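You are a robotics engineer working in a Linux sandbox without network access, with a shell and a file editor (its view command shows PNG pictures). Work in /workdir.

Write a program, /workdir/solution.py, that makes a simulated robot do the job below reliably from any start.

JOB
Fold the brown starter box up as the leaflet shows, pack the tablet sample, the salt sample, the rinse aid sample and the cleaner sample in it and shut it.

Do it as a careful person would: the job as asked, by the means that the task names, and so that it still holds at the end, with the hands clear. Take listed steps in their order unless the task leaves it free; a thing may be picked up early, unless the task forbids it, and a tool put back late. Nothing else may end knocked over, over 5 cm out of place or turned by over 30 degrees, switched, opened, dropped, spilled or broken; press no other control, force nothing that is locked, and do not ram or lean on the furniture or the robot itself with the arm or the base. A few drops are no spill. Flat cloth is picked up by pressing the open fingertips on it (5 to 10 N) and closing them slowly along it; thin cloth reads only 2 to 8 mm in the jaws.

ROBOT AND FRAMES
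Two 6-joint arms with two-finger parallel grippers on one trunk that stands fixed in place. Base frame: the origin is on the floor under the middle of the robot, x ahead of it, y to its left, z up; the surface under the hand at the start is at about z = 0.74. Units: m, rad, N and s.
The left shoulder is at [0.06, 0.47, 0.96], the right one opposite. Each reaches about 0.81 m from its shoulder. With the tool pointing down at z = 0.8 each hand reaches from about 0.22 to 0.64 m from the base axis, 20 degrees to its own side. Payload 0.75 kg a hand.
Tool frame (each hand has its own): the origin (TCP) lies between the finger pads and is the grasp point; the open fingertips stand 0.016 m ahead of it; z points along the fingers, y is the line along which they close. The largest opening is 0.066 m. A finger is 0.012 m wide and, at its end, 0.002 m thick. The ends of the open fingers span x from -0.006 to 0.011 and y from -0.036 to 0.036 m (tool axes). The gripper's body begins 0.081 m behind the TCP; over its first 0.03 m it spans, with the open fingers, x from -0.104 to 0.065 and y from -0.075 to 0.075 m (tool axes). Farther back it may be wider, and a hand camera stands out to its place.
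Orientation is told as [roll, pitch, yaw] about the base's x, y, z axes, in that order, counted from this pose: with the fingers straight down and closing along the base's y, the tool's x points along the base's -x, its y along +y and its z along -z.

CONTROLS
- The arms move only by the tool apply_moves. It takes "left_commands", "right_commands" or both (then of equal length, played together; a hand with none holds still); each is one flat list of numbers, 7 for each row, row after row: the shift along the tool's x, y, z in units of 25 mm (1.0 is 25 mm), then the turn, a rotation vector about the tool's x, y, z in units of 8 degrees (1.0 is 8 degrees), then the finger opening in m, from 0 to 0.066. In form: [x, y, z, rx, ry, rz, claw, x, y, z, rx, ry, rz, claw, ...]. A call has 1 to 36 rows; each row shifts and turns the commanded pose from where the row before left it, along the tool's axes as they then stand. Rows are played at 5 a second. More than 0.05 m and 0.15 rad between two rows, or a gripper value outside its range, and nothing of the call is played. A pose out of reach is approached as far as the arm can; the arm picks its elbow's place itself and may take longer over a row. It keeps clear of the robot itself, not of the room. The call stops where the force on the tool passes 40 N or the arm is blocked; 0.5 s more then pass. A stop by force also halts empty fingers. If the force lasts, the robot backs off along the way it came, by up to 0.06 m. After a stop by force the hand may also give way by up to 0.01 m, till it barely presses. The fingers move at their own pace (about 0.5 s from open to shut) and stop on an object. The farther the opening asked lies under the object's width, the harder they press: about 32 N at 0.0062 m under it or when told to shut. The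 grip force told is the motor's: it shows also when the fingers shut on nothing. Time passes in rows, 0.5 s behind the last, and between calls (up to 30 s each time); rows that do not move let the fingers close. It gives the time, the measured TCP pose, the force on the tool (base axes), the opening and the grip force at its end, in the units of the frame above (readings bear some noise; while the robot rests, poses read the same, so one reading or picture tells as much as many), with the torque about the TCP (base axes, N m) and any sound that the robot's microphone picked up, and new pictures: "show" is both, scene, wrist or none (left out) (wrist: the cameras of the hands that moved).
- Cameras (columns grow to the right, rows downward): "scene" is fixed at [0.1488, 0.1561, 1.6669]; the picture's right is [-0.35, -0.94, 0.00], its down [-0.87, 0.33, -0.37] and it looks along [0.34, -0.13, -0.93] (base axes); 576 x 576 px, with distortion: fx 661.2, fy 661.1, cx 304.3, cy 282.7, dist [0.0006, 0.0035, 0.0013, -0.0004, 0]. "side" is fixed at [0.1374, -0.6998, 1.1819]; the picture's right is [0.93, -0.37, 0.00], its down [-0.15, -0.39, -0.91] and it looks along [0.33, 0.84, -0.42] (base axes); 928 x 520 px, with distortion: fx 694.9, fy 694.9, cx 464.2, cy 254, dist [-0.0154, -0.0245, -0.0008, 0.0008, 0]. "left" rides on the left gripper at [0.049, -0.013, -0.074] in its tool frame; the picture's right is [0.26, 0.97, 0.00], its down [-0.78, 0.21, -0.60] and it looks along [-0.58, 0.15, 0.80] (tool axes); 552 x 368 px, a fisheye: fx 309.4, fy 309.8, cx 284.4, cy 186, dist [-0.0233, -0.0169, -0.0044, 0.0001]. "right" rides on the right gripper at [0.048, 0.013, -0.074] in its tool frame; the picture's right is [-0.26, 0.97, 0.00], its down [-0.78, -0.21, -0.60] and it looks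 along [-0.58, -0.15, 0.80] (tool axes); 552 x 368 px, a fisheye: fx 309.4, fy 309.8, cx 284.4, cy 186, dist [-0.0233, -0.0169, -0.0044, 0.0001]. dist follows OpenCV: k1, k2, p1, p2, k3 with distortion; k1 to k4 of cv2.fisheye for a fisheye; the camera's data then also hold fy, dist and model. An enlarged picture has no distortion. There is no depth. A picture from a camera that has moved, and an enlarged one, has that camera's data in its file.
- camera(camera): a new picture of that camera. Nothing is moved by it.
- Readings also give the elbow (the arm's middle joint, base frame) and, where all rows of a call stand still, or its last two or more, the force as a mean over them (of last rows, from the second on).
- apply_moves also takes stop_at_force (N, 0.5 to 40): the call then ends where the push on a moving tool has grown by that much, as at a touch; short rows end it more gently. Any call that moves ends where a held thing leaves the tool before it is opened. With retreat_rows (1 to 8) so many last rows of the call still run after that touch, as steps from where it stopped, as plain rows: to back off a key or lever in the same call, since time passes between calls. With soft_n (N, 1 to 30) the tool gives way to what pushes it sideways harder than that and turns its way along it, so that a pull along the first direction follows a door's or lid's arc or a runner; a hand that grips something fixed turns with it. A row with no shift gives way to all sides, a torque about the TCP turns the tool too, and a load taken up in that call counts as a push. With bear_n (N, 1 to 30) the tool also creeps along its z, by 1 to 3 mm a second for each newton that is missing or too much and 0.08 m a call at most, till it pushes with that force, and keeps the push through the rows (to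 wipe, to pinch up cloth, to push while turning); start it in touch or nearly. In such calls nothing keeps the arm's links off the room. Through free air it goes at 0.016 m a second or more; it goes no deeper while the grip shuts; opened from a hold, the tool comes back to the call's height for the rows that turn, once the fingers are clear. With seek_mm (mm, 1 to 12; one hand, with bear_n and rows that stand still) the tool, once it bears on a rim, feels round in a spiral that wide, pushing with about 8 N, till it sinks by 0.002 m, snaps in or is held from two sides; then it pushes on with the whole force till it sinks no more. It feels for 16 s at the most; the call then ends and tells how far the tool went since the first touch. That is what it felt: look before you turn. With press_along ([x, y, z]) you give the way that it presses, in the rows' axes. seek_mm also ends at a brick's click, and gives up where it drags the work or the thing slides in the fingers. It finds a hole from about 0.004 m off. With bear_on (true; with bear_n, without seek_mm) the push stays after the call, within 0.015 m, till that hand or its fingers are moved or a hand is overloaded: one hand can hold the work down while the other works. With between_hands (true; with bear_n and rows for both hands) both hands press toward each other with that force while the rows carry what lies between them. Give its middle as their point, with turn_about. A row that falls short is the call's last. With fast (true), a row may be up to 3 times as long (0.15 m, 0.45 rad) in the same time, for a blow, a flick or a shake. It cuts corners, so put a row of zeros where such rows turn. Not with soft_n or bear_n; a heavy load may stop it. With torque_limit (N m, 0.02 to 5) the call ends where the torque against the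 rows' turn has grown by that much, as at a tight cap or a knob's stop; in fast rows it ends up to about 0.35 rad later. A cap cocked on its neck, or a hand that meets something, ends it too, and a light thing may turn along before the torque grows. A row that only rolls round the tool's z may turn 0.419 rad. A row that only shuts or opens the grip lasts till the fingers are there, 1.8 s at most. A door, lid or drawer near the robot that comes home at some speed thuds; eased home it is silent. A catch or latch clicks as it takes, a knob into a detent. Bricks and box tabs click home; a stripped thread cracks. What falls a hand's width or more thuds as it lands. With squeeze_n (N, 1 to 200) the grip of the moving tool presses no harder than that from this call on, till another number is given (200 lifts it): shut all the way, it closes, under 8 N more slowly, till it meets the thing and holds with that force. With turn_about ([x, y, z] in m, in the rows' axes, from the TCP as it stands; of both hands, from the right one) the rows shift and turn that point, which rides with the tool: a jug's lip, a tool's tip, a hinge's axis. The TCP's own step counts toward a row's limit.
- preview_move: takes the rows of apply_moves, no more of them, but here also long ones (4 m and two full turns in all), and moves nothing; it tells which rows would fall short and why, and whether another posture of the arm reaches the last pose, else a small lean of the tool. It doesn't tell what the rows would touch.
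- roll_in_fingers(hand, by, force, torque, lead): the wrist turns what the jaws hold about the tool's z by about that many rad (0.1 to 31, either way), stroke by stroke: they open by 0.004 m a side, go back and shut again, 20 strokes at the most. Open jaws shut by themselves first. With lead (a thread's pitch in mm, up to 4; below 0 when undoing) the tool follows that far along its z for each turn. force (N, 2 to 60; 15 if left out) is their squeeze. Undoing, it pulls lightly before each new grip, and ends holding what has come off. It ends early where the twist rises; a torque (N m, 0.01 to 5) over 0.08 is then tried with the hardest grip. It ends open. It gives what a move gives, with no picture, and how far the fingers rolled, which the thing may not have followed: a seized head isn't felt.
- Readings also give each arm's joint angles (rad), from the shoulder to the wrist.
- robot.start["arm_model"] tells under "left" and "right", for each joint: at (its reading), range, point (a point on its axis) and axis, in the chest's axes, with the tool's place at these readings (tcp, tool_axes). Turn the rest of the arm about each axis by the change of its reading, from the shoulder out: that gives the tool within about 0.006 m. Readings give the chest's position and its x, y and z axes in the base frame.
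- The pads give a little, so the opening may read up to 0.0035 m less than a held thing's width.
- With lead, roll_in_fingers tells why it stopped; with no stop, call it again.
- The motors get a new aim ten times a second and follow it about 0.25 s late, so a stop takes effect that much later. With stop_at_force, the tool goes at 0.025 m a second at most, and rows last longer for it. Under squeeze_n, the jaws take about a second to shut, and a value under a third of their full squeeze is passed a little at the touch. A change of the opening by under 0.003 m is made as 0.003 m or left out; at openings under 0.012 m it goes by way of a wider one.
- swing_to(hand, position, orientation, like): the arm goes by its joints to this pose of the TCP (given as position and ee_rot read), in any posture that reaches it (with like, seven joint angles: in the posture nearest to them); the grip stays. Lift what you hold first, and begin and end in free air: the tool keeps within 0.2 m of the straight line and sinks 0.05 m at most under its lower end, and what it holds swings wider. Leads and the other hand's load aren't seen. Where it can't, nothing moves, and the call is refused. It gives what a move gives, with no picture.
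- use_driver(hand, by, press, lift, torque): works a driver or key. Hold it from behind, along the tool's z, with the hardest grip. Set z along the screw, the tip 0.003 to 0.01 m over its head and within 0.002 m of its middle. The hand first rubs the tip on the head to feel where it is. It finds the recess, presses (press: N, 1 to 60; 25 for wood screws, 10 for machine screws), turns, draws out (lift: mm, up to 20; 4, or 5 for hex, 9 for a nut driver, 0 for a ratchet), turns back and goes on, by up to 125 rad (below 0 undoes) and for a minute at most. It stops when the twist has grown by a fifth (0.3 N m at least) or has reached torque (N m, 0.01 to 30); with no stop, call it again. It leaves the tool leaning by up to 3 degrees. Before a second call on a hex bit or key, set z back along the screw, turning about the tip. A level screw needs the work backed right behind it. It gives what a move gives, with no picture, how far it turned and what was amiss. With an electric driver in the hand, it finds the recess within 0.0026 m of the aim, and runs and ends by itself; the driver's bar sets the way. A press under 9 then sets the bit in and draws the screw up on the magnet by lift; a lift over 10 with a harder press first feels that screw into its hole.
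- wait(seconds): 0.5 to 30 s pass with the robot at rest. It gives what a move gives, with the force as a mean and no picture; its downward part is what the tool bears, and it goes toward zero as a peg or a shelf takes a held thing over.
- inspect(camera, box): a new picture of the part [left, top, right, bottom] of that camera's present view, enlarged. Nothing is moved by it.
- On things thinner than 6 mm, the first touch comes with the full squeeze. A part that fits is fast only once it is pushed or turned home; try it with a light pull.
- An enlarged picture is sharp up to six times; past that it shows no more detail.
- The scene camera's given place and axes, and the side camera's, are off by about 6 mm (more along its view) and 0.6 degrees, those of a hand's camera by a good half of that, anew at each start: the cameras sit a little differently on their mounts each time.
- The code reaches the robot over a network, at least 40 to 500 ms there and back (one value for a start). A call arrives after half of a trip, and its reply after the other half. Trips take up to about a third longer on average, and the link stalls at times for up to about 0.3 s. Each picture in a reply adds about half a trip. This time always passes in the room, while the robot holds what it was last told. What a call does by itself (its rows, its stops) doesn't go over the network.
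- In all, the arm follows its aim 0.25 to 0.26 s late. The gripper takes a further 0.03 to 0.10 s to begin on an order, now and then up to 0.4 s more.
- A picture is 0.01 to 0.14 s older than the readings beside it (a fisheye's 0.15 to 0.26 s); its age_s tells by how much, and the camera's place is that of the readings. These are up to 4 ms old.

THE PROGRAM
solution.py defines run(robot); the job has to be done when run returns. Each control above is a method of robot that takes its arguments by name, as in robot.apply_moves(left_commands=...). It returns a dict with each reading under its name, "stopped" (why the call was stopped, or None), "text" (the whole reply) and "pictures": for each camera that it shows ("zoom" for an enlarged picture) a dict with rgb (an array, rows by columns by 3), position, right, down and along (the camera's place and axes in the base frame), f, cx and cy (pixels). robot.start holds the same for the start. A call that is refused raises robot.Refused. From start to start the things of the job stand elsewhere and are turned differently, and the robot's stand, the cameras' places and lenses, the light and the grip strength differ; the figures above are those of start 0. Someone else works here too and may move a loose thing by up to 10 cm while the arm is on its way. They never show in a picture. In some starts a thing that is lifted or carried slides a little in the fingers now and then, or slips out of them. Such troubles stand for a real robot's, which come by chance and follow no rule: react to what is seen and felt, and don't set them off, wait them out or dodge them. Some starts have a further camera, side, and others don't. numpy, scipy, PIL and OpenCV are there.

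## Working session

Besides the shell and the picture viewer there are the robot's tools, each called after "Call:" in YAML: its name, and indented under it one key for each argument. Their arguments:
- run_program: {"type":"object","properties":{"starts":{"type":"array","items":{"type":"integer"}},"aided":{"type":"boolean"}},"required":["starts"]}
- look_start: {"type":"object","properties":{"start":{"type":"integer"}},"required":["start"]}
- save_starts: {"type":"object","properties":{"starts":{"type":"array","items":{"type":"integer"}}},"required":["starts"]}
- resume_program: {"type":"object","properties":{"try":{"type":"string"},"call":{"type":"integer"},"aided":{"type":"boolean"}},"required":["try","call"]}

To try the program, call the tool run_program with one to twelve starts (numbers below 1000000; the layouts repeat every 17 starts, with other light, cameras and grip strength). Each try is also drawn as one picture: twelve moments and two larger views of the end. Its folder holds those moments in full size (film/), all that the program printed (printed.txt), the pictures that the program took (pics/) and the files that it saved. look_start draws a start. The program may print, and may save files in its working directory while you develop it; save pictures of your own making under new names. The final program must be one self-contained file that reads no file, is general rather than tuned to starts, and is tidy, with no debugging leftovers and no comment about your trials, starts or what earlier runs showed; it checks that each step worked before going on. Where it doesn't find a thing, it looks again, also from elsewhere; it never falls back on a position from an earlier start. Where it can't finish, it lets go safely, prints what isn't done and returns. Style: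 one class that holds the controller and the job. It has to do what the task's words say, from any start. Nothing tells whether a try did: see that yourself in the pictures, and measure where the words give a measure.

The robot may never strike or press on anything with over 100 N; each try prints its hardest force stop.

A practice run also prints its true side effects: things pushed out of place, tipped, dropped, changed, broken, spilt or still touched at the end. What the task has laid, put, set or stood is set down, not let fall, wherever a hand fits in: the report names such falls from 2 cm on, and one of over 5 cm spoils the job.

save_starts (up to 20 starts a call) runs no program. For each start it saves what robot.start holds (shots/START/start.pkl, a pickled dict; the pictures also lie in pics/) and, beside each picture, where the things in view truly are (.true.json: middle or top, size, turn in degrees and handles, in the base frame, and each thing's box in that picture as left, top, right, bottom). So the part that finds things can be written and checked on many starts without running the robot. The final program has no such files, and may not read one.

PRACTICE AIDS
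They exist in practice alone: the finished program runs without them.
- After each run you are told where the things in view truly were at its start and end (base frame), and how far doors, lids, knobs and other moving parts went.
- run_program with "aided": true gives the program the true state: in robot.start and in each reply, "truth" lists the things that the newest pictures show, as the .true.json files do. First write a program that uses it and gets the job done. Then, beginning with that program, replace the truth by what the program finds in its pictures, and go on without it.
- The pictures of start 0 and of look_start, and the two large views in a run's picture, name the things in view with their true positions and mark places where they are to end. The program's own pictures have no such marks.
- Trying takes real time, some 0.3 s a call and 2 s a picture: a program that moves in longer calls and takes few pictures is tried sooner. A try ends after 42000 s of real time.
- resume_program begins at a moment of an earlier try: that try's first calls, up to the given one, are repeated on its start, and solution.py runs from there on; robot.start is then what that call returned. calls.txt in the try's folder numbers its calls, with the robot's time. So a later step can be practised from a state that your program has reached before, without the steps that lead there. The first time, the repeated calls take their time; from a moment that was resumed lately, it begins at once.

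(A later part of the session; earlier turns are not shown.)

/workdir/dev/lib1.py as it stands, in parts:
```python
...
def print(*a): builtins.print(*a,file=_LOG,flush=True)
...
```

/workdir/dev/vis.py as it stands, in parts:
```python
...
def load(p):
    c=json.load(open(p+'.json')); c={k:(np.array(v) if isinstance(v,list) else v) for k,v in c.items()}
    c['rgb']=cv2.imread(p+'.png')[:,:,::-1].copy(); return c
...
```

```bash
cd /workdir; cat src/40_fold.py
```

```text
    # ------------------------------------------------------------------ folding

    def near(self):
        """The sign of the box's x on the side toward the robot."""
        return 1 if np.cos(self.yaw()) < 0 else -1

    def front_hand(self):
        return "left" if self.near() > 0 else "right"

    def lid_hand(self):
        return OTHER[self.front_hand()]

    def angle(self, name):
        return self.estimate[SLOTS[name]][0] / DEG

    def crease(self, name, along):
        """A point on a panel's crease, with the level direction from the panel toward it."""
        _, pivot, axis, _, _ = PANELS[name]
        spot = np.where(np.array(axis) == 0, pivot, along)
        return self.on_box(*spot, CARD / 2), about_z(self.yaw()) @ np.array([-axis[1], axis[0], 0.0]) * -1

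    def drag(self, goal, spots):
        """Slide the box to a place (x, y, yaw) with one shut fingertip of each hand."""
        start = self.estimate[SLOTS["box"]].copy()
        change = np.r_[goal[:2] - start[:2], wrap(goal[2] - start[2])]
        press, tools, poses = -UP * 3.0, {}, {hand: [(self.aim[hand], 0.0)] for hand in HANDS}

        def at(share, spot):
            x, y, yaw = start + change * share
            return np.array([x, y, TABLE]) + about_z(yaw) @ np.array([*spot, CARD + 0.5]) * MM

        for hand, spot in spots.items():
            options = [(abs(tilt - 15) / 10 + abs(roll) / 45, 0,
                        [(at(share, spot), attitude(self.bearing(hand, at(0.5, spot)), tilt, roll), 0.0, FREE)
                         for share in (0, 1)]) for tilt in range(5, 41, 5) for roll in range(-90, 91, 45)]
            arm = self.arm_points(OTHER[hand], poses[OTHER[hand]][:1])
            _, stops, poses[hand] = self.choose(hand, options, None, arm)
            point, tools[hand], _, _ = stops[0]
            self.come_down(hand, (point + UP * 0.008, tools[hand], 0.0, FREE))
            self.settle(hand, 1.5 * MM)
            self.play({hand: self.line_track(hand, [(point + UP * 0.002, tools[hand], 0.0, FREE),
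                                                    (point, tools[hand], 0.0, press)], 0.003)})
        offset = {hand: (self.tip(hand) - at(0, spot)) * [1, 1, 0] for hand, spot in spots.items()}
        count = 2 + int(max(np.linalg.norm(at(1, spot) - at(0, spot)) for spot in spots.values()) / 0.005)
        self.play({hand: [(self.posture(hand, at(share, spot) + offset[hand], tools[hand]), 0.0, press)
                          for share in np.linspace(0, 1, count)[1:]] for hand, spot in spots.items()})
        for _ in range(3):
            miss = {hand: (at(1, spot) + offset[hand] - self.tip(hand)) * [1, 1, 0] for hand, spot in spots.items()}
            if max(np.linalg.norm(value) for value in miss.values()) < 0.003:
                break
            self.play({hand: self.line_track(hand, [(self.tip(hand, 0, self.aim[hand]) + miss[hand], tools[hand], 0.0,
                                                     press)], 0.003) for hand in spots})
        self.play({hand: self.line_track(hand, [(self.tip(hand), tools[hand], 0.0, press)], 0.004) for hand in spots})
        for hand in spots:
            self.withdraw(hand)
        self.estimate[SLOTS["box"]] = start + change

    def crack(self, hand, name, along, length, most=30, harder=0.0):
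        """Break a flat panel's crease: with one fingertip pressed down inside it, squeeze the panel's edge and tip up."""
        hinge, inward = self.crease(name, along)
        inside = min(OPEN - length - 0.006, 0.017)
        options = []
        for flip in (1, -1):
            for lean in range(-18, 19, 2):
                slant = np.arcsin(straddling(inward, 0, lean, flip)[2] @ unit([4.8, 0, 0.4])) / DEG
                if -13 < slant < 1:
                    pivot = hinge + inward * inside + UP * (CARD / 2 - 4.8 * np.sin(slant * DEG)) * MM
                    options.append((abs(slant + 5) / 8, flip,
                                    [(pivot, straddling(inward, tilt, lean, flip), OPEN - 0.005, FREE) for tilt in (0, -most)]))
        finger, stops, _ = self.choose(hand, options, self.card_points(self.carried("front") + [name]))
        pivot, level = stops[0][:2]

        def row(height, tip_up, width, press, order=None):
            tool = turn(np.cross(UP, inward) * tip_up * DEG) @ level
            return self.posture(hand, pivot + UP * height * MM, tool, finger, width), order or width, -UP * press

        self.come_down(hand, (pivot + UP * 0.01, turn(np.cross(UP, inward) * -5 * DEG) @ level, OPEN, FREE), finger)
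        self.settle(hand)
        width, press = length + inside - 0.002, 9.0
        track = [row(6, -5, OPEN, 0), row(4, -5, OPEN, 0.5), row(2.7, -5, OPEN, 1.5)]
        track += [row(2.5, -5, gap, 1.5) for gap in np.linspace(OPEN, width, 4)[1:]]
        track += [row(1, -4, width, 3), row(0, -3.5, width, 6), row(0, -3.3, width, press)]
        going = self.play({hand: track}, squeeze_n=9 + harder)
        width = self.reply[hand + "_width"]
        going = going and self.play({hand: [row(0, -3.3, width - less * MM, press, width - 0.012) for less in (1, 1.5, 2, 2)]})
        goal = press + harder + (7 if inward @ (pivot - SHOULDER[hand]) < 0 else 0)
        tipped = -3.3
        for tip_up in range(0, most + 1, 6):
            if not going:
                break
            width = self.reply[hand + "_width"]
            going = self.play({hand: [row(0, tipped + (tip_up - tipped) * share, width, press + (goal - press) * share,
                                          width - 0.01) for share in (0.25, 0.5, 0.75, 1)]})
            going &= self.reply[hand + "_width"] > width - 0.004 or self.reply[hand + "_grip_force"] > 1.5
            self.note_crack(hand, tip_up, goal)
            tipped, press = tip_up, goal
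            goal = np.clip(press + (27 - np.linalg.norm(self.reply[hand + "_contact_force"])) * 0.4, 8, 20)
        if going:
            self.reply = self.robot.wait(seconds=2.5)
        if self.push[hand].any():
            self.play({hand: [row(0, tipped, width, 9, width - 0.01), row(0, tipped, min(width + 0.005, OPEN), 5),
                              row(0, 0.8 * tipped, min(width + 0.01, OPEN), 2.5), row(1, 0.6 * tipped, OPEN, 0),
                              row(3, 0.4 * tipped, OPEN, 0), row(6, 0.2 * tipped, OPEN, 0), row(12, 0, OPEN, 0)]})
        self.set_width(hand, OPEN)
        self.withdraw(hand)
        return going

    def note_crack(self, hand, tip_up, goal):
        pass

    @staticmethod
    def swept(inward, angle):
        """Along a panel that is folded by an angle, and the way that it moves on."""
        c, s = np.cos(angle * DEG), np.sin(angle * DEG)
        return UP * s - inward * c, UP * c + inward * s

    def lifting_stops(self, hinge, inward, edge, tool, width):
        """Stops at which the flat of the outer finger takes a raised edge along till its panel is steep."""
        reach = edge - hinge
        length, first = np.linalg.norm(reach), np.arctan2(reach[2], -reach @ inward) / DEG
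        down = unit(tool[:, 2] - np.cross(inward, UP) * (np.cross(inward, UP) @ tool[:, 2]))
        below = min(0.013, (edge[2] - TABLE - 0.002 - abs(tool[2] @ [0.0048, 0, 0.0004])) / -down[2])
        stops = [(edge + down * below - inward * 0.013, tool, width, FREE)]
        for angle in (first, *np.arange(first + 12, 65, 18), max(72, first + 5)):
            outward, forward = self.swept(inward, angle)
            bite = np.interp(angle, (20, 60), (4.5, 1.0))
            stops.append((hinge + outward * length + down * below, tool, width, forward * (angle > first) * 1.5 - outward * bite))
        return stops

    def fold_over(self, hand, name, along, edge, peak, spots, dwell=8.0, width=0.03):
        """Lift a cracked panel by its edge and press it far over, for it to stand up when it has sprung back."""
        hinge, inward = self.crease(name, along)
        radius, options = np.linalg.norm(edge - hinge) - 0.012, []
        for flip in (1, -1):
            for tilt in (28, 22, 16, 10):
                for lean in range(-40, 41, 4):
                    stops = self.lifting_stops(hinge, inward, edge, straddling(inward, tilt, lean, flip), width)
                    for angle in (*np.arange(95, peak - 5, 22), peak, peak):
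                        outward, forward = self.swept(inward, angle)
                        stops.append((hinge + outward * radius - forward * 0.003,
                                      straddling(inward, min(tilt, 15), lean, flip), width, forward * 0.07 / radius))
                    options.append(((28 - tilt) / 3 + abs(lean) / 12, -flip, stops))
        finger, stops, poses = self.choose(hand, options, self.card_points(self.carried(name)))
        self.hold_down(OTHER[hand], spots, poses)
        self.come_down(hand, stops[0], finger)
        self.settle(hand)
        self.glide(hand, *stops[1], 0.003, finger)
        self.trace(hand, stops[2:], finger, 0.004)
        self.reply = self.robot.wait(seconds=dwell)
        self.withdraw(hand, UP * 0.025 - inward * 0.02)
        self.withdraw(OTHER[hand])

    def carried(self, name):
        """A panel and all that hang on it."""
        return [name] + [other for child in FOLDS if PANELS[child][0] == name for other in self.carried(child)]

    def on_panel(self, name, x, y):
        shift, axes = self.panel_frames()[name]
        return shift + axes @ [x * MM, y * MM, 0]

    def fold_ear(self, hand, name, spots, peak=135, dwell=4.0):
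        """Turn an ear far round into the box. It is pushed low down, lest its side wall give way instead."""
        sign, end = (1 if name.endswith("+") else -1), (-1 if name.startswith("ear") else 1)
        shift, axes = self.panel_frames()[PANELS[name][0]]
        outward, along = about_z(self.yaw()) @ [sign, 0, 0], about_z(self.yaw()) @ [0, end, 0]

        def stop(angle, way, flip, width, force):
            c, s = np.cos(angle * DEG), np.sin(angle * DEG)
            forward = axes @ [0, -end * s, c]
            point = shift + axes @ np.array([sign * 100, end * (68 + 44 * c), 44 * s]) * MM - forward * 0.002
            point[2] = max(point[2], TABLE + 0.011)
            y = unit(np.cross(way, np.cross(UP, forward))) * flip
            return point, np.stack([np.cross(y, way), y, way], 1), width, forward * force

        first, options = self.angle(name), []
        for out in (6, 10, 14):
            for lean in (15, 20, 25, 30, 35):
                way = unit(-UP - outward * np.tan(out * DEG) - along * np.tan(lean * DEG))
                for flip in (1, -1):
                    stops = [stop(first - 16, way, flip, 0.04, 0), stop(first, way, flip, 0.025, 0.3)]
                    stops += [stop(angle, way, flip, 0.016, 0.8) for angle in (*np.linspace(first, peak, 7)[1:], peak)]
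                    finger = -1 if stops[1][1][:, 1] @ outward < 0 else 1
                    options.append((abs(out - 10) / 3 + abs(lean - 25) / 5, finger, stops))
        finger, stops, poses = self.choose(hand, options, self.card_points([name, PANELS[name][0]]))
        self.hold_down(OTHER[hand], spots, poses)
        self.come_down(hand, stops[0], finger)
        self.trace(hand, stops[1:], finger, most=3.0)
        self.reply = self.robot.wait(seconds=dwell)
        self.glide(hand, *stops[-4][:2], width=0.02, finger=finger)
        self.withdraw(hand, -stops[-4][1][:, 2] * 0.04)
        self.withdraw(OTHER[hand])

    def roll_front(self, spots):
        """Roll the wall top and the inner wall over the ears, and squeeze the tabs into their slots.

        The back of the inner finger does the rolling. It lets the front wall lean out a little, so that the wall top
        slides over the ears and draws the sides upright."""
        hand, inward = self.front_hand(), self.crease("front", 0)[1]
        _, y, z = self.in_box(self.on_panel("inner", 0, -165.5))
        way = [(y - 20, z - 12, 28, 48, 0, 0), (-98, 74, 28, 48, 1, 0), (-78, 77, 28, 48, 1.5, 0), (-62, 78, 28, 48, 2, 0),
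               (-49, 72, 28, 52, 2, -1), (-41, 62, 25, 56, 1.5, -2), (-38, 51, 20, 58, 0.5, -2.5), (-39, 43, 15, 58, 0.5, -3),
               (-39, 35, 10, 50, 0, -3), (-39, 27, 3, 39, 0, -3), (-40, 19, -5, 37, 0, -2), (-42, 13, -12, 37, 0, -1)]
        options = [(abs(lean) / 12, flip,
                    [(self.on_box(0, y, z), straddling(inward, tilt, lean, flip), width * MM, inward * on + UP * up)
                     for y, z, tilt, width, on, up in way]) for flip in (1, -1) for lean in range(-18, 19, 6)]
        finger, stops, poses = self.choose(hand, options, self.card_points(self.carried("front")))
        self.hold_down(OTHER[hand], spots, poses)
        self.come_down(hand, stops[0], finger)
        self.play({hand: [(self.aim[hand], stops[0][2], FREE)]}, squeeze_n=200)
        self.trace(hand, stops[1:], finger)
        clicks = self.clicks
        for tilt, order in ((-12, 0.03), (-12, 0.025), (-12, 0), (-16, 0), (-20, 0), (-24, 0), (-28, 0), (-12, 0), (0, 0),
                            (-12, 0), (-20, 0), (-28, 0)):
            tool = turn(np.cross(inward, UP) * (tilt + 12) * DEG) @ stops[-1][1]
            point = self.on_box(0, -73, 47) + unit(tool[:, 2] - np.cross(inward, UP) * (np.cross(inward, UP) @ tool[:, 2])) * 0.032
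            goal = self.posture(hand, point, tool, -finger, max(order, self.reply[hand + "_width"]))
            self.play({hand: [(q, order, FREE) for q in np.linspace(self.aim[hand], goal, 4)[[1, 2, 3, 3]]]})
            self.note_clamp(hand, tilt)
            if self.clicks >= clicks + 2:
                break
        self.set_width(hand, OPEN)
        self.withdraw(hand)
        self.withdraw(OTHER[hand])
        return self.clicks >= clicks + 2

    def note_clamp(self, hand, tilt):
        pass

    # ------------------------------------------------------------------ the lid

    def hold_tray(self):
        """Take a side wall between the jaws, with the hand leaning out of the lid's way."""
        hand, options = self.front_hand(), []
        for name in ("side+", "side-"):
            hinge, inward = self.crease(name, -44)
            for flip in (1, -1):
                for lean in range(-46, 47, 4):
                    tool = straddling(inward, 0, lean, flip)
                    toward_lid = tool[:, 2] @ about_z(self.yaw())[:, 1]
                    if toward_lid > 0.4:
                        options.append((abs(toward_lid - 0.68) * 60, 0, [(hinge + UP * 0.029, tool, 0.03, FREE)]))
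        _, stops, poses = self.choose(hand, options, self.card_points(["side+", "side-", "front", "top", "inner", "ear+", "ear-"]))
        point, tool, width, _ = stops[0]
        self.come_down(hand, (point + UP * 0.03, tool, width, FREE))
        self.settle(hand)
        self.glide(hand, point)
        self.set_width(hand, 0.0, squeeze_n=200)
        self.glide(hand, point, push=-UP * 9)
        return poses

    def raise_back(self, arm, top=56):
        """Lift the lid by a wing, which turns between the pads, till the back wall's crease has given way."""
        hand, options, kept = self.lid_hand(), [], self.estimate.copy()
        for name, sign in (("wing+", 1), ("wing-", -1)):
            path = []
            for angle in np.linspace(0, top, 8):
                self.estimate[SLOTS["back"]], self.estimate[SLOTS["lid"]] = angle * DEG, 0.2 * angle * DEG
                axes = self.panel_frames()[name][1]
                path.append((self.on_panel(name, sign * 103, 170), axes[:, 0] * -sign, axes[:, 1], axes[:, 2], angle))
            for flip in (1, -1):
                for slip in (0.8, 0.9, 1.0):
                    stops = []
                    for point, root, along, normal, angle in path:
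                        lean = (10 + slip * angle) * DEG
                        way = root * np.cos(lean) - along * np.sin(lean)
                        stops.append((point, np.stack([np.cross(normal * flip, way), normal * flip, way], 1), 0.0, along * 1.0))
                    options.append((abs(slip - 0.8) * 10, 0, stops))
        self.estimate = kept
        _, stops, _ = self.choose(hand, options, None, arm)
        point, tool, _, _ = stops[0]
        self.come_down(hand, (point - tool[:, 2] * 0.03, tool, 0.04, FREE))
        self.settle(hand)
        self.glide(hand, point)
        self.set_width(hand, 0.0, squeeze_n=8)
        self.trace(hand, stops[1:], most=2.0)
        self.reply = self.robot.wait(seconds=4)
        self.trace(hand, [(point, tool, width, FREE) for point, tool, width, _ in stops[-2:-4:-1]], most=1.0)
        self.set_width(hand, 0.04)
        self.withdraw(hand, -stops[-3][1][:, 2] * 0.04)
        self.estimate[SLOTS["back"]], self.estimate[SLOTS["lid"]] = 0.45 * top * DEG, 0

    def on_lid(self, angle, radius, height):
        """A point (mm) beside the lid, when the back wall is upright and the lid folded by an angle; and the way it shuts."""
        hinge, inward = self.crease("back", 0)
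        outward, forward = self.swept(inward, 90 + angle)
        return hinge + UP * 0.045 + (outward * radius - forward * height) * MM, forward

    def lowering_stops(self):
        """One finger pushes the back wall up and the lid far over; the other finger ends behind the back wall."""
        hinge, inward = self.crease("back", 0)
        reach = self.on_panel("lid", 0, 249.5) - hinge
        first = np.arctan2(reach[2], -reach @ inward) / DEG
        options = []
        for flip in (1, -1):
            for lean in range(-24, 25, 6):
                tool = straddling(inward, 48, lean, flip)
                ramp = (inward * np.sin(20 * DEG) - UP * np.cos(20 * DEG)) * 0.028 - inward * 0.003
                stops = [(hinge + reach + ramp - inward * back, tool, 0.02, FREE) for back in (0.025, 0.005)]
                for angle in np.linspace(first, 66, 4)[1:]:
                    outward, forward = self.swept(inward, angle)
                    stops.append((hinge + outward * 0.177 + ramp, tool, 0.02, forward * 0.4 - outward * 0.5))
                outward, forward = self.swept(inward, 82)
                stops.append((hinge + outward * 0.14 - forward * 0.003, tool, 0.03, forward * 0.5))
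                for angle, radius in ((10, 82), (22, 64), (35, 54), (47, 48), (57, 48), (64, 48), (64, 48)):
                    point, forward = self.on_lid(angle, radius, 2.5)
                    stops.append((point, straddling(inward, 44, lean, flip), 0.057, forward * 70 / radius))
                options.append((abs(lean) / 8, flip, stops))
        return self.choose(self.lid_hand(), options)

    def tucking_stops(self, arm):
        """From the top of the front wall round the flap; then one finger on the lid and one bending the flap in."""
        inward = self.crease("front", 0)[1]
        round_flap = [(-67, 48, 55, 0), (-72, 54, 55, 0), (-100, 62, 50, 0), (-95, 125, 35, 0), (-40, 150, 15, 40)]
        tuck = [(48, 25, 66, 0), (62, 25, 66, 0), (67, 25, 66, 0), (67, 32, 50, 0.6), (67, 40, 38, 1.4), (72, 40, 38, 1.4),
                (77.5, 40, 38, 1.4), (78.5, 28, 46, 0), (80, 15, 60, 0), (85, 12, 62, 0), (90, 10, 62, 0)]
        options = []
        for flip in (1, -1):
            for lean in range(-24, 25, 6):
                stops = [(self.on_box(0, y, z), straddling(inward, tilt, lean, flip), width * MM, FREE)
                         for y, z, tilt, width in round_flap]
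                for angle, tilt, width, squeeze in tuck:
                    point, forward = self.on_lid(angle, 98, 2)
                    stops.append((point, straddling(inward, tilt - 90 + max(angle, 67), lean, flip), width * MM,
                                  forward * 0.6 * (angle > 62) + inward * squeeze))
                options.append((abs(lean) / 6, flip, stops))
        return self.choose(self.front_hand(), options, None, arm)

    def shut_lid(self):
        """Fold the lid down, tuck the springy flap in behind the front wall, and press the lid home."""
        front, rear, inward = self.front_hand(), self.lid_hand(), self.crease("front", 0)[1]
        pusher, lowering, poses = self.lowering_stops()
        finger, stops, _ = self.tucking_stops(self.arm_points(rear, poses[-1:]))
        point, tool, _, _ = stops[0]
        self.come_down(front, (point + UP * 0.008, tool, 0.0, FREE))
        self.settle(front)
        self.play({front: self.line_track(front, [(point + UP * 0.001, tool, 0.0, FREE), (point, tool, 0.0, -UP * 2),
                                                  (point, tool, 0.0, -UP * 5)], 0.003)})
        self.come_down(rear, lowering[0], pusher)
        self.trace(rear, lowering[1:], pusher, most=2.0)
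        self.play({front: self.line_track(front, stops[:2], 0.002, finger)})
        self.note_step()
        self.play({front: self.line_track(front, stops[2:6], 0.012, finger)})
        self.settle(front)
        self.note_step()
        self.note_lid()
        self.trace(front, stops[6:], finger, 0.004, most=2.5)
        self.trace(front, [(*stops[-1][:3], -UP * force) for force in (3, 6)], finger, most=1.0)
        self.reply = self.robot.wait(seconds=8)
        self.withdraw(rear, UP * 0.01 + inward * 0.015)
        self.withdraw(front)

    def note_step(self):
        pass

    def note_lid(self):
        pass
```

```bash
cd /workdir; cat dev/devlib.py dev/mk.py dev/last.sh dev/off.py dev/mont.py exp/lib_a.py exp/f11.py dev/t.py; for i in 3 4 5 6 7 8 9 10; do echo "--- f$i"; cat exp/f$i.py; done
```

```text
import pickle, builtins, time
np.set_printoptions(precision=2,suppress=True,linewidth=200)
_LOG=open('log.txt','w') if not globals().get('OFFLINE') else None
def log(*a): builtins.print(*a,file=_LOG,flush=True)
TN={'front wall':'front','wall top':'top','inner wall':'inner','back wall':'back','lid':'lid','lid flap':'flap'}
for _s,_m in(('right','+'),('left','-')): TN.update({_s+' side':'side'+_m,_s+' front ear':'ear'+_m,_s+' back ear':'rear'+_m,_s+' lid wing':'wing'+_m})
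class Spy:
    def __init__(s,r,n=0): s.r=r; s.n=n; s.start=r.start; s.Refused=r.Refused; s.T={}; s.fresh={}; s.note(r.start)
    def note(s,r):
        t=r.get('truth') or []
        if isinstance(t,dict): t=t['things']
        s.fresh={}
        for x in t:
            n=x['name'].replace('brown starter box ',''); s.fresh[TN.get(n,n.replace('brown starter ',''))]=x
        s.T.update(s.fresh)
    def __getattr__(s,k):
        def f(**a):
            r=getattr(s.r,k)(**a); s.n+=1
            if r.get('pictures'): s.note(r)
            if r.get('stopped'): log('   STOP call',s.n,r['stopped'][:150])
            for l in r.get('text','').split('\n'):
                if any(w in l for w in('sound','heard','click','short','microphone')): log('   TEXT call',s.n,l[:200])
            return r
        return f
KEEP=('estimate','sent','aim','heading','trim','push','width','mount','scene_camera')
class Dev(StarterBoxJob):
    def __init__(s,robot,state=None):
        s.shots=0; s.views=[]
        if state is None: super().__init__(Spy(robot))
        else:
            st=pickle.loads(state); s.__dict__.update(st); s.robot=Spy(robot,st['_n']); s.edges=s.cut_edges(); s.grids=s.panel_grids()
            s.scene_camera['rgb']=np.zeros((576,576,3),np.uint8)
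    def checkpoint(s,name):
        st={k:v for k,v in s.__dict__.items() if k not in('robot','edges','grids','views','shots')}; st['_n']=s.robot.n
        st['scene_camera']={k:v for k,v in s.scene_camera.items() if k!='rgb'}; st['reply']={k:v for k,v in s.reply.items() if k not in('pictures','arm_model','truth')}
        open(f'ck_{name}.pkl','wb').write(pickle.dumps(st)); log('CHECKPOINT',name,'call',s.robot.n,'t',s.reply['time'])
    def as_view(s,camera,picture):
        v=super().as_view(camera,picture); s.views.append(dict({k:x for k,x in v.items() if k not in('brown','light')},T=dict(s.robot.T),fresh=list(s.robot.fresh),est=s.estimate.copy(),n=s.robot.n)); return v
    def dump(s): pickle.dump(dict(views=s.views,mount=s.mount,scene_camera=s.scene_camera,estimate=s.estimate),open('views.pkl','wb'))
    def rep(s,h,f=0,tag=''):
        q=s.joints(h); p=s.in_box(s.tip(h,f)); a=s.in_box(s.tip(h,f,s.aim[h],s.width[h]))
        log('t%.0f c%d'%(s.reply['time'],s.robot.n),tag,h,'aim',a.round(1),'tip',p.round(1),'dq',np.degrees(q-s.aim[h]).round(1),'F',s.reply[h+'_contact_force'],'w',s.reply[h+'_width'])
    def truth(s,P=None,size=0.36,tag=''):
        v=s.look('scene',s.on_box(0,0,0) if P is None else P,size); t=s.robot.fresh
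        log('   TRUE',tag,{k:x['now'] for k,x in t.items() if 'now' in x and abs(x['now'])>0.5},[t['box'][k] for k in('centre','yaw','tilt')] if 'box' in t else ''); return v
    def adopt(s):
        T=s.robot.T; b=T['box']; yaw=b['yaw']*DEG
        s.estimate[SLOTS['box']]=[*b['centre'][:2],yaw]
        for k in FOLDS:
            if k in T: s.estimate[SLOTS[k]]=T[k]['now']*DEG
    def side(s,P,size):
        c=s.sidecam; d=np.array(P)-c['position']; z=d@c['along']
        u=c['cx']+c['f']*(d@c['right'])/z; v=c['cy']+c['f']*(d@c['down'])/z
        H,W=520,928; hh=size/2*c['f']/z; hw=hh*W/H
        u=np.clip(u,hw,W-hw); v=np.clip(v,hh,H-hh)
        return s.robot.inspect(camera='side',box=[int(u-hw),int(v-hh),int(u+hw),int(v+hh)])
    def overlay(s,view,matches=(),scale=1,arms=False,wire=False):
        im=cv2.resize(np.ascontiguousarray(view['rgb'][:,:,::-1]),None,fx=scale,fy=scale,interpolation=cv2.INTER_CUBIC)
        px=lambda q:(int((q[0]+.5)*scale),int((q[1]+.5)*scale))
        if arms:
            m=cv2.resize(s.hidden_by_arms(view),None,fx=scale,fy=scale)>0.5; cs,_=cv2.findContours(m.astype(np.uint8),cv2.RETR_LIST,cv2.CHAIN_APPROX_NONE); cv2.drawContours(im,cs,-1,(255,255,0),1)
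        if wire:
            for n,(sh,ax) in s.panel_frames().items():
                c=np.array(PANELS[n][3],float); c=np.vstack([np.linspace(a,b,6) for a,b in zip(c,np.roll(c,-1,0))]); P=sh+np.c_[c,c[:,0]*0]*MM@ax.T
                cv2.polylines(im,[np.array([px(q) for q in s.project(view,P)])],True,(255,255,255),1)
        for m in matches:
            if m['view'] is view:
                for q,g,f in zip(m['targets'],m['good'],m['found']): cv2.circle(im,px(q),1,(0,255,0) if g else (0,0,255) if f else (255,0,0),-1)
        return im
def devrun(robot,cls,state=None):
    d=cls(robot,state)
    if state is None and 'side' in robot.start['pictures']: d.sidecam={k:v for k,v in robot.start['pictures']['side'].items() if k!='rgb'}
    try: d.main()
    except Exception:
        import traceback; log(traceback.format_exc()); builtins.print('EXC')
    finally: d.dump()
"""mk.py exp.py [run_dir checkpoint]: builds solution.py for a practice run"""
import sys,glob,pickle,base64,zlib
src=''.join(open(f).read() for f in sorted(glob.glob('src/[1-8]*.py')))+open('dev/devlib.py').read()+''.join(open(f).read() for f in sorted(glob.glob('exp/lib_*.py')))+open(sys.argv[1]).read()
st='None'
if len(sys.argv)>2:
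    d=glob.glob(f'runs/{sys.argv[2]}*')[0]; b=open(f'{d}/ck_{sys.argv[3]}.pkl','rb').read(); st=f'__import__("base64").b64decode({base64.b64encode(b)!r})'
    print('resume',d,'call',pickle.loads(b)['_n'])
src+=f'\ndef run(robot): devrun(robot,Exp,{st})\n'
compile(src,'s','exec'); open('solution.py','w').write(src)
#!/bin/bash
cd /workdir; d=$(ls -d runs/* | tail -1); echo $d; cut -c1-${1:-220} $d/log.txt
import glob,pickle,sys
OFFLINE=True
exec(''.join(open(f).read() for f in sorted(glob.glob('/workdir/src/[1-8]*.py')))+open('/workdir/dev/devlib.py').read())
class FakeRobot:
    Refused=Exception
    def __init__(s,start): s.start=start
def fresh(start): return Dev(FakeRobot(pickle.load(open(f'/workdir/shots/{start}/start.pkl','rb'))))
def loadrun(run):
    d=glob.glob(f'/workdir/runs/{run}*')[0]; D=pickle.load(open(d+'/views.pkl','rb')); j=fresh(0); j.mount=D['mount']; j.scene_camera=D['scene_camera']; j.estimate=D['estimate']; V=[]
    for v in D['views']:
        w=StarterBoxJob.as_view(j,v['camera'],v); w.update(v); V.append(w)
    return j,V
def grid(ims,cols,out='/workdir/view/a.png',scale=1):
    h=max(i.shape[0] for i in ims); w=max(i.shape[1] for i in ims); M=np.zeros((-(-len(ims)//cols)*h,cols*w,3),np.uint8)
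    for k,i in enumerate(ims): M[k//cols*h:k//cols*h+i.shape[0],k%cols*w:k%cols*w+i.shape[1]]=i
    cv2.imwrite(out,cv2.resize(M,None,fx=scale,fy=scale,interpolation=cv2.INTER_AREA))
import sys, cv2, numpy as np
def mont(files,out,cols,scale=1.0,label=True):
    ims=[]
    for f in files:
        im=cv2.imread(f)
        if im is None: continue
        im=cv2.resize(im,None,fx=scale,fy=scale,interpolation=cv2.INTER_AREA if scale<1 else cv2.INTER_CUBIC)
        if label: cv2.putText(im,f[-28:],(3,14),0,0.45,(0,255,255),1)
        ims.append(im)
    h=max(i.shape[0] for i in ims); w=max(i.shape[1] for i in ims)
    rows=(len(ims)+cols-1)//cols
    M=np.zeros((rows*h,cols*w,3),np.uint8)
    for k,i in enumerate(ims):
        M[k//cols*h:k//cols*h+i.shape[0],k%cols*w:k%cols*w+i.shape[1]]=i
    cv2.imwrite(out,M)
if __name__=='__main__':
    mont(sys.argv[4:],sys.argv[1],int(sys.argv[2]),float(sys.argv[3]))
class Base(Dev):
    clicks=0; verbose=True; only=None; cracks=False
    def note_choice(s,hand,cost,finger,stops,poses,lacks):
        t=stops[0][1]; log('  choice',hand,'cost %.0f'%cost,'lacks',lacks.round(0),'at',s.in_box(stops[0][0]).round(0),'z',(t[:,2]@about_z(s.yaw())).round(2),'q',np.degrees(poses[0][0]).round(0))
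    def peek(s,P=None,size=.2):
        s.look('scene',s.on_box(0,0,0) if P is None else P,size); f=s.robot.fresh
        return {k:round(x['now']) for k,x in f.items() if 'now' in x and abs(x['now'])>1.5 and (s.only is None or k in s.only)}
    def trace(s,hand,stops,finger=0,step=.005,most=5.0,extra=FREE):
        for st in stops:
            extra=super().trace(hand,[st],finger,step,most,extra)
            if s.verbose>2: s.side(st[0],.2)
            if s.verbose: log('    ',s.in_box(st[0]).round(0),'lag',((st[0]-s.tip(hand,finger))@about_z(s.yaw())/MM).round(0),'x',(extra@about_z(s.yaw())).round(1),'w%.0f'%(s.reply[hand+'_width']*1e3),s.peek(st[0]) if s.verbose>1 else '')
        log('   held',s.peek(stops[-1][0])); return extra
    def withdraw(s,hand,way=FREE):
        super().withdraw(hand,way)
    def park(s,hand):
        if s.in_box(s.tip(hand))[2]<140: s.peek(s.tip(hand)-UP*.09,.3); s.adopt()
        super().park(hand)
    def state(s,tag=''): log('STATE',tag,'t%.0f'%s.reply['time'],{k:round(s.angle(k)) for k in FOLDS if abs(s.angle(k))>1},s.estimate[SLOTS['box']].round(3).tolist())
    def survey(s,z=120,ys=(-70,150),tag=''):
        for h,y in zip((s.front_hand(),s.lid_hand()),ys):
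            p=s.on_box(0,y,z); s.swing(h,s.posture(h,p,attitude(s.bearing(h,p),30)))
        s.robot.wait(seconds=.5)
        for c in('left','right'): s.look(c)
        for h in HANDS: s.swing(h,s.parked(h))
        s.look('scene',s.on_box(0,59,0),.5); s.adopt()
        log('STATE',tag,'t%.0f'%s.reply['time'],{k:round(s.robot.T[k]['now']) for k in FOLDS if k in s.robot.T and abs(s.robot.T[k]['now'])>1},s.robot.T['box']['centre'][:2],s.robot.T['box']['yaw'])
    def note_crack(s,h,a,P):
        if s.cracks or not P: log('    crack',a,'P%.0f'%P,'w%.1f'%(s.reply[h+'_width']*1e3),'g%.0f'%s.reply[h+'_grip_force'],'F%.0f'%np.linalg.norm(s.reply[h+'_contact_force']),s.in_box(s.tip(h)).round(0))
    def fine(s,p):
        s.peek(p); T=s.robot.T; a,b,c=(T[k]['now'] for k in('front','top','inner'))
        return '%.1f %.1f %.1f'%(a,b,c)
    def note_clamp(s,h,t): log('    clamp',t,'w%.1f'%(s.reply[h+'_width']*1e3),'g%.0f'%s.reply[h+'_grip_force'],s.in_box(s.tip(h)).round(0),s.fine(s.tip(h)))
class Exp(Base):
    def note_lid(s): s.checkpoint('half'); s.verbose=2
    def note_step(s): log('  step',s.peek(s.on_box(0,0,60)))
    def peek(s,P=None,size=.2):
        r=super().peek(P,size); r['y']=s.robot.T['box']['centre'][1]; return r
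    def note_choice(s,*a): pass
    def main(s):
        F,B=s.front_hand(),s.lid_hand(); s.verbose=0; s.only=('wing+','wing-','flap','lid','back')
        s.fold_over(B,'wing+',196,s.on_panel('wing+',124.5,196),165,[(abs(x+20)/10+abs(y-170)/15,(x,y)) for x in(-50,-25,0,20) for y in(130,145,160,175)])
        s.checkpoint('wing')
        s.fold_over(B,'flap',0,s.on_panel('flap',0,286),115,[(abs(x)/10+abs(y-180)/15,(x,y)) for x in(-25,0,25) for y in(130,145,160,175)],4); s.state()
        s.drag(np.array([.365,.07,np.pi]),{F:(0,10),B:(0,180)}); s.survey()
        s.crack(B,'wing-',196,.0375); s.state('crack')
        s.fold_over(B,'wing-',196,s.on_panel('wing-',-124.5,196),160,[(abs(x-20)/10+abs(y-170)/15,(x,y)) for x in(50,25,0,-20) for y in(130,145,160,175)])
        s.drag(np.array([.39,.035,np.pi]),{F:(0,10),B:(0,180)}); s.survey(); s.checkpoint('wings')
        poses=s.hold_tray(); s.raise_back(s.arm_points(F,poses),70); s.park=lambda h:Dev.park(s,h); s.set_width(F,.03); s.withdraw(F); del s.park
        log(s.peek(s.on_box(0,100,40),.4)); b=s.robot.T['box']; s.estimate[SLOTS['box']]=[*b['centre'][:2],b['yaw']*DEG]; s.checkpoint('back')
        s.only=('flap','lid','back'); s.verbose=1; s.shut_lid(); s.survey(); s.robot.wait(seconds=30); s.survey(); s.checkpoint('shut')
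exec(open('/workdir/dev/off.py').read())
import json,collections
R=collections.defaultdict(list)
def feats(rgb):
    c=cv2.GaussianBlur(rgb.astype(np.float32),(0,0),.7)+4; L=np.log(c); ch=np.stack([L[...,0]-L[...,1],L[...,2]-L[...,1]],-1)
    m=(c.mean(-1)>50)&(c.mean(-1)<220)&(np.abs(ch).max(-1)<.3); g=np.median(ch[m],0)
    return ch-g,g
for st in range(17):
    j=fresh(st)
    for f in glob.glob(f'/workdir/shots/{st}/pics/*.true.json'):
        cam=f.split('_')[-1].split('.')[0]
        if cam=='side': continue
        d=json.load(open(f)); d=d['things'] if isinstance(d,dict) else d
        rgb=j.robot.start['pictures'][cam]['rgb']; ch,g=feats(rgb); R['grey',cam=='scene'].append(g)
        for x in d:
            if 'box' not in x: continue
            l,t,r,b=[int(v) for v in x['box']]; n=x['name']
            if not(n.endswith('sample') or n.endswith('coil') or n in('brown starter box','bamboo tray','brass hose adapter')) or r-l<12 or b-t<12: continue
            p=ch[t+(b-t)//4:b-(b-t)//4,l+(r-l)//4:r-(r-l)//4].reshape(-1,2); k=np.linalg.norm(p,axis=1); p=p[k>np.percentile(k,45)]
            if len(p): R[n,cam=='scene'].append(np.median(p,0))
for k,v in sorted(R.items()):
    v=np.array(v); print(k,len(v),np.percentile(v,[10,50,90],axis=0).T.round(2).tolist())
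--- f3
class Exp(Base):
    def main(s):
        s.verbose=0; F,B=s.front_hand(),s.lid_hand(); s.only=('front','top','inner','side-','side+','back')
        s.drag(np.array([.39,0.0,np.pi]),{F:(0,-30),B:(0,170)}); s.state()
        s.crack(F,'inner',0,.042,36); s.state('crack')
        s.fold_over(F,'front',0,s.on_panel('inner',0,-165.5),100,[(abs(y+10)/8+abs(x)/10,(x,y)) for x in(0,) for y in(-10,0,10,20,30)],4); s.state()
        s.checkpoint('raised')
        if s.angle('front')<30: return
        s.verbose=2; s.roll_front([(abs(y-40)/8+abs(x)/10,(x,y)) for x in(-15,0,15) for y in(40,50,58)])
        s.state(); s.survey(); s.checkpoint('front')
--- f4
class Exp(Base):
    def clamp(s,h,f,inside):
        s.checkpoint('clamp'); 
        def go(tilt,w,cmd):
            p,t,_,_=inside(-73,14,tilt,w,(0,0)); q0=s.aim[h]; q=s.posture(h,p,t,f,w)
            s.play({h:[(q0+(q-q0)*a,cmd,FREE) for a in(.33,.66,1,1)]})
            log('  tilt',tilt,'cmd',cmd,'w%.1f'%(s.reply[h+'_width']*1e3),'g%.0f'%s.reply[h+'_grip_force'],s.in_box(s.tip(h,-f)).round(0),s.peek(p))
        go(-5,.022,.019)
        for t in(0,5,10,15,20,10,0): go(t,s.reply[h+'_width'],0.0)
    def main(s):
        s.verbose=2; F,B=s.front_hand(),s.lid_hand(); s.only=('front','top','inner')
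        s.roll_front([(abs(y-40)/8+abs(x)/10,(x,y)) for x in(-15,0,15) for y in(40,50,58)])
        s.state(); s.survey(); s.checkpoint('front')
--- f5
class Exp(Base):
    def main(s):
        h=s.front_hand(); B=OTHER[h]; s.only=('front','top','inner','side+','side-','ear+','ear-'); inward=s.crease('front',0)[1]
        level=turn(np.cross(inward,UP)*5*DEG)@s.chain(h,s.aim[h])[1]; f=-1 if level[:,1]@inward>0 else 1
        def go(tilt,cmd,P=0,**o):
            t=turn(np.cross(inward,UP)*tilt*DEG)@level; p=s.on_box(0,-73,47)+t[:,2]*.035; q0=s.aim[h]; w=max(s.reply[h+'_width'],cmd) if not cmd else cmd
            q=s.posture(h,p,t,f,w); s.play({h:[(q0+(q-q0)*a,cmd,-UP*P) for a in(.33,.66,1,1)]},**o)
            log('  tilt',tilt,'cmd',cmd,'w%.1f'%(s.reply[h+'_width']*1e3),'g%.0f'%s.reply[h+'_grip_force'],'F%.0f'%np.linalg.norm(s.reply[h+'_contact_force']),s.in_box(s.tip(h,-f)).round(0),s.peek(p))
        def see(tag):
            v=s.look(B); ims=[]
            for x in(-50,50):
                u,w=s.project(v,s.on_box(x,-60,12)); r=s.robot.inspect(camera=B,box=[int(max(u-60,0)),int(max(w-40,0)),int(u+60),int(w+40)]); ims.append(r['pictures']['zoom']['rgb'])
            cv2.imwrite(f'see_{tag}.png',np.hstack(ims)[:,:,::-1])
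        s.play({B:[(s.aim[B],OPEN,s.push[B]*.3)]})
        go(-5,.02); see('a'); go(-3,0.0,squeeze_n=6); see('b')
        for w in(.012,.015,.011): go(0,w)
        see('c'); log({k:s.robot.T[k] for k in('inner','top')})
        s.set_width(h,OPEN)
--- f6
class Exp(Base):
    def roll_front(self, spots):
        hand, inward = self.front_hand(), self.crease("front", 0)[1]
        _, y, z = self.in_box(self.on_panel("inner", 0, -165.5))
        way = [(y - 20, z - 12, 28, 48, 0, 0), (-98, 74, 28, 48, 1, 0), (-78, 77, 28, 48, 1.5, 0), (-62, 78, 28, 48, 2, 0),
               (-49, 72, 28, 52, 2, -1), (-41, 62, 25, 56, 1.5, -2), (-38, 51, 20, 58, 0.5, -2.5), (-39, 43, 15, 58, 0.5, -3),
               (-39, 38, 12, 54, 0, -3), (-39, 34, 8, 42, 0, -3), (-41, 29, 4, 34, 0, -2), (-45, 24, 0, 28, 0, -1)]
        options = [(abs(lean) / 12, flip,
                    [(self.on_box(0, y, z), straddling(inward, tilt, lean, flip), width * MM, inward * on + UP * up)
                     for y, z, tilt, width, on, up in way]) for flip in (1, -1) for lean in range(-18, 19, 6)]
        finger, stops, poses = self.choose(hand, options, self.card_points(self.carried("front")))
        self.hold_down(OTHER[hand], spots, poses)
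        self.come_down(hand, stops[0], finger)
        self.play({hand: [(self.aim[hand], stops[0][2], FREE)]}, squeeze_n=200)
        self.trace(hand, stops[1:], finger)
        self.finger=finger; self.level=stops[-1][1]
    def main(s):
        s.verbose=2; F,B=s.front_hand(),s.lid_hand(); s.only=('front','top','inner','side+','side-')
        s.roll_front([(abs(y-40)/8+abs(x)/10,(x,y)) for x in(-15,0,15) for y in(40,50,58)])
        s.checkpoint('clamp'); s.side(s.on_box(0,-60,30),.2)
        h=F; f=-s.finger; inward=s.crease('front',0)[1]; z0=s.in_box(s.tip(h,f))[2]
        def go(tilt,cmd,**o):
            t=turn(np.cross(inward,UP)*tilt*DEG)@s.level; p=s.on_box(0,-73,z0); q0=s.aim[h]; w=s.reply[h+'_width']
            q=s.posture(h,p,t,f,w); s.play({h:[(q0+(q-q0)*a,cmd,FREE) for a in(.33,.66,1,1)]},**o)
            log('  tilt',tilt,'cmd %.1f'%(cmd*1e3),'w%.1f'%(s.reply[h+'_width']*1e3),'g%.0f'%s.reply[h+'_grip_force'],s.in_box(s.tip(h,f)).round(0),s.in_box(s.tip(h,-f)).round(0),s.peek(p))
        for t in (0,0,-4,-8,-12,-16,-20,-20):
            go(t,max(s.reply[h+'_width']-.004,.0))
        s.side(s.on_box(0,-60,30),.2)
        s.checkpoint('end')
--- f7
class Exp(Base):
    def fine(s,p):
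        s.peek(p); T=s.robot.T; a,b,c=(T[k]['now'] for k in('front','top','inner')); r=np.radians
        return '%.1f %.1f %.1f sum %.1f tabz %.2f'%(a,b,c,a+b+c,1.5+45*np.sin(r(a))+7*np.sin(r(a+b))+45*np.sin(r(a+b+c))-1.5*abs(np.cos(r(a+b+c))))
    def main(s):
        s.verbose=2; h=s.front_hand(); s.only=('front','top','inner'); f=-s.finger; inward=s.crease('front',0)[1]
        def go(tilt,cmd,z,n=1,**o):
            t=turn(np.cross(inward,UP)*tilt*DEG)@s.level; q0=s.aim[h]; w=s.reply[h+'_width']
            p=s.on_box(0,-73,47)+t[:,2]*(47-z)*MM if tilt<-5 else s.on_box(0,-73,z)
            q=s.posture(h,p,t,f,max(w,cmd)); s.play({h:[(q0+(q-q0)*a,cmd,FREE) for a in(.33,.66,1)+(1,)*n]},**o)
            log('  tilt',tilt,'cmd %.1f'%(cmd*1e3),'w%.1f'%(s.reply[h+'_width']*1e3),'g%.0f'%s.reply[h+'_grip_force'],s.in_box(s.tip(h,f)).round(0),s.in_box(s.tip(h,-f)).round(0),s.fine(p))
        go(0,.036,20); go(-12,.038,16); go(-12,.030,15)
        go(-12,.025,15); go(-12,0,15); go(-12,0,15,10); go(-16,0,15); go(-20,0,15);go(-10,0,15); go(0,0,14)
        s.checkpoint('end')
        s.set_width(h,OPEN); log(s.peek(s.tip(h)))
--- f8
class Exp(Base):
    def main(s):
        s.verbose=2; F,B=s.front_hand(),s.lid_hand(); s.only=('front','top','inner','side+','side-')
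        ok=s.roll_front([(abs(y-40)/8+abs(x)/10,(x,y)) for x in(-15,0,15) for y in(40,50,58)])
        s.state(ok); s.survey(); s.checkpoint('front')
        if not ok: return
        s.verbose=0; s.only=('wing+','wing-','flap','lid','back')
        s.drag(np.array([.40,.09,np.pi]),{F:(0,10),B:(0,200)}); s.survey()
        s.checkpoint('moved')
        s.crack(B,'wing+',196,.0375); s.state('crack')
        s.crack(B,'flap',0,.0365); s.state('crack')
        s.checkpoint('cracked')
        s.fold_over(B,'wing+',196,s.on_panel('wing+',124.5,196),148,[(abs(x+20)/10+abs(y-170)/15,(x,y)) for x in(-50,-25,0,20) for y in(130,145,160,175)]); s.state()
        s.fold_over(B,'flap',0,s.on_panel('flap',0,286),155,[(abs(x)/10+abs(y-180)/15,(x,y)) for x in(-25,0,25) for y in(130,145,160,175)]); s.state()
        s.checkpoint('flap')
        s.drag(np.array([.36,.09,np.pi]),{F:(0,10),B:(0,180)}); s.survey()
        s.fold_over(B,'wing-',196,s.on_panel('wing-',-124.5,196),148,[(abs(x-20)/10+abs(y-170)/15,(x,y)) for x in(50,25,0,-20) for y in(130,145,160,175)]); s.state()
        s.survey(); s.checkpoint('wings')
--- f9
class Exp(Base):
    def note_lid(s): s.checkpoint('half'); log(s.robot.T['box'])
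    def main(s):
        F,B=s.front_hand(),s.lid_hand()
        s.verbose=0; s.only=('wing+','wing-','flap','lid','back')
        s.fold_over(B,'flap',0,s.on_panel('flap',0,286),182,[(abs(x)/10+abs(y-180)/15,(x,y)) for x in(-25,0,25) for y in(130,145,160,175)],12); s.state()
        poses=s.hold_tray(); s.raise_back(s.arm_points(F,poses)); s.state(); s.look('scene',s.on_box(0,59,0),.5); s.checkpoint('back')
        s.verbose=2; s.shut_lid(); s.survey(); s.checkpoint('shut')
--- f10
class Exp(Base):
    def note_lid(s): s.checkpoint('half'); s.verbose=3
    def note_step(s): log('  step',s.peek(s.on_box(0,0,60)))
    def peek(s,P=None,size=.2):
        r=super().peek(P,size); r['y']=s.robot.T['box']['centre'][1]; return r
    def park(s,hand): Dev.park(s,hand)
    def main(s):
        F,B=s.front_hand(),s.lid_hand()
        s.only=('flap','lid','back'); s.set_width(F,.03); s.withdraw(F)
        s.peek(); b=s.robot.T['box']; s.estimate[SLOTS['box']]=[*b['centre'][:2],b['yaw']*DEG]; log(b)
        s.verbose=2; s.shut_lid(); s.survey(); s.checkpoint('shut')
```

```bash
cd /workdir; ls shots/0 shots/0/pics; python3 dev/mont.py view/a.png 3 0.9 shots/{0,1,2,3,4,5}/pics/*scene.png; python3 -c "
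import json,glob
d=json.load(open(glob.glob('shots/0/pics/*scene.true.json')[0]))
d=d['things'] if isinstance(d,dict) else d
for x in d: print({k:v for k,v in x.items() if k not in ('handles',)})
" | cut -c1-260; cat exp/f1.py exp/f2.py
```

```text
shots/0:
pics
start.pkl

shots/0/pics:
000_left.json
000_left.png
000_left.true.json
000_right.json
000_right.png
000_right.true.json
000_scene.json
000_scene.png
000_scene.true.json
000_side.json
000_side.png
000_side.true.json
{'name': 'brown starter box', 'centre': [0.39, 0.051, 0.741], 'size': [0.183, 0.143, 0.003], 'yaw': 156.0, 'tilt': 0, 'foot_top_z': [0.74, 0.743], 'box': [266, 293, 370, 421]}
{'name': 'tablet sample', 'centre': [0.607, 0.236, 0.749], 'size': [0.062, 0.04, 0.018], 'yaw': 27.0, 'tilt': 0, 'foot_top_z': [0.74, 0.758], 'box': [143, 243, 178, 273]}
{'name': 'brown starter box inside', 'top': [0.389, 0.05, 0.743], 'size': [0.156, 0.106], 'yaw': 156.0}
{'name': 'salt sample', 'centre': [0.627, 0.069, 0.749], 'size': [0.062, 0.04, 0.018], 'yaw': 21.0, 'tilt': 0, 'foot_top_z': [0.74, 0.758], 'box': [231, 198, 276, 244]}
{'name': 'rinse aid sample', 'centre': [0.633, -0.105, 0.749], 'size': [0.064, 0.032, 0.018], 'yaw': -170.0, 'tilt': 0, 'foot_top_z': [0.74, 0.758], 'box': [337, 160, 375, 205]}
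{'name': 'cleaner sample', 'centre': [0.535, -0.166, 0.749], 'size': [0.056, 0.036, 0.018], 'yaw': -116.0, 'tilt': 0, 'foot_top_z': [0.74, 0.758], 'box': [396, 206, 434, 234]}
{'name': 'brass hose adapter', 'centre': [0.358, 0.312, 0.759], 'size': [0.034, 0.034, 0.038], 'yaw': -90.0, 'tilt': 0, 'foot_top_z': [0.74, 0.778], 'box': [137, 426, 166, 453]}
{'name': 'blue coil', 'centre': [0.446, 0.329, 0.755], 'size': [0.036, 0.051, 0.03], 'yaw': -83.0, 'tilt': 0, 'foot_top_z': [0.74, 0.77], 'box': [109, 375, 138, 402]}
{'name': 'brown starter box inner wall', 'centre': [0.449, 0.184, 0.741], 'moves': 'turns', 'axis': [0.91, -0.4, 0.0], 'pivot': [0.44, 0.164, 0.741], 'now': 0.0, 'shut_open': [90.0, 0.0], 'box': [199, 294, 240, 411]}
{'name': 'brown starter box wall top', 'centre': [0.438, 0.161, 0.741], 'moves': 'turns', 'axis': [0.91, -0.4, 0.0], 'pivot': [0.437, 0.158, 0.741], 'now': -0.0, 'shut_open': [90.0, 0.0], 'box': [229, 294, 245, 411]}
{'name': 'brown starter box right front ear', 'centre': [0.325, 0.186, 0.741], 'moves': 'turns', 'axis': [0.91, -0.4, 0.0], 'pivot': [0.312, 0.16, 0.741], 'now': -0.0, 'shut_open': [90.0, 0.0], 'box': [224, 415, 268, 446]}
{'name': 'brown starter box front wall', 'centre': [0.428, 0.137, 0.741], 'moves': 'turns', 'axis': [0.91, -0.4, 0.0], 'pivot': [0.419, 0.117, 0.741], 'now': -0.0, 'shut_open': [90.0, 0.0], 'box': [233, 291, 275, 416]}
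{'name': 'brown starter box lid', 'centre': [0.316, -0.116, 0.741], 'moves': 'turns', 'axis': [-0.91, 0.4, 0.0], 'pivot': [0.343, -0.055, 0.741], 'now': -0.0, 'shut_open': [90.0, 0.0], 'box': [400, 301, 497, 424]}
{'name': 'yellow strainer', 'centre': [0.348, 0.375, 0.75], 'size': [0.019, 0.019, 0.02], 'yaw': -90.0, 'tilt': 0, 'foot_top_z': [0.74, 0.76], 'box': [99, 456, 118, 472]}
{'name': 'brown starter box left lid wing', 'centre': [0.41, -0.161, 0.741], 'moves': 'turns', 'axis': [-0.4, -0.91, 0.0], 'pivot': [0.395, -0.152, 0.741], 'now': 0.0, 'shut_open': [90.0, 0.0], 'box': [405, 280, 485, 305]}
{'name': 'brown starter box lid flap', 'centre': [0.282, -0.194, 0.741], 'moves': 'turns', 'axis': [-0.91, 0.4, 0.0], 'pivot': [0.289, -0.177, 0.741], 'now': 0.0, 'shut_open': [90.0, 0.0], 'box': [490, 309, 522, 420]}
class Exp(Base):
    def main(s):
        s.verbose=2; F,B=s.front_hand(),s.lid_hand(); s.survey()
        s.fold_over(F,'side-',-35,.045,148,[(abs(y+10)/8+abs(x-30)/30,(x,y)) for x in(0,25,50) for y in(-20,0,20,40)])
        s.survey(); s.drag(np.array([.395,0.03,np.pi]),{F:(0,-30),B:(0,170)}); s.survey(); s.checkpoint('sides')
        s.verbose=1
        for h,n in((F,'ear-'),(F,'ear+'),(B,'rear-'),(B,'rear+')):
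            e=-1 if h==F else 1
            s.fold_ear(h,n,[(abs(y)/20+abs(x)/30,(x,-e*y)) for x in(-25,0,25) for y in(0,20,40)]); s.survey(tag=n); s.verbose=0
        s.checkpoint('ears')
class Exp(Base):
    def main(s):
        s.verbose=2; F,B=s.front_hand(),s.lid_hand(); s.estimate[SLOTS['side-']]=85*DEG; s.estimate[SLOTS['ear-']]=-8*DEG
        for h,n in((F,'ear-'),(F,'ear+'),(B,'rear-'),(B,'rear+')):
            e=-1 if h==F else 1
            s.fold_ear(h,n,[(abs(y)/20+abs(x)/30,(x,-e*y)) for x in(-25,0,25) for y in(0,20,40)]); s.state(n); s.verbose=0
        s.survey(); s.checkpoint('ears')
```

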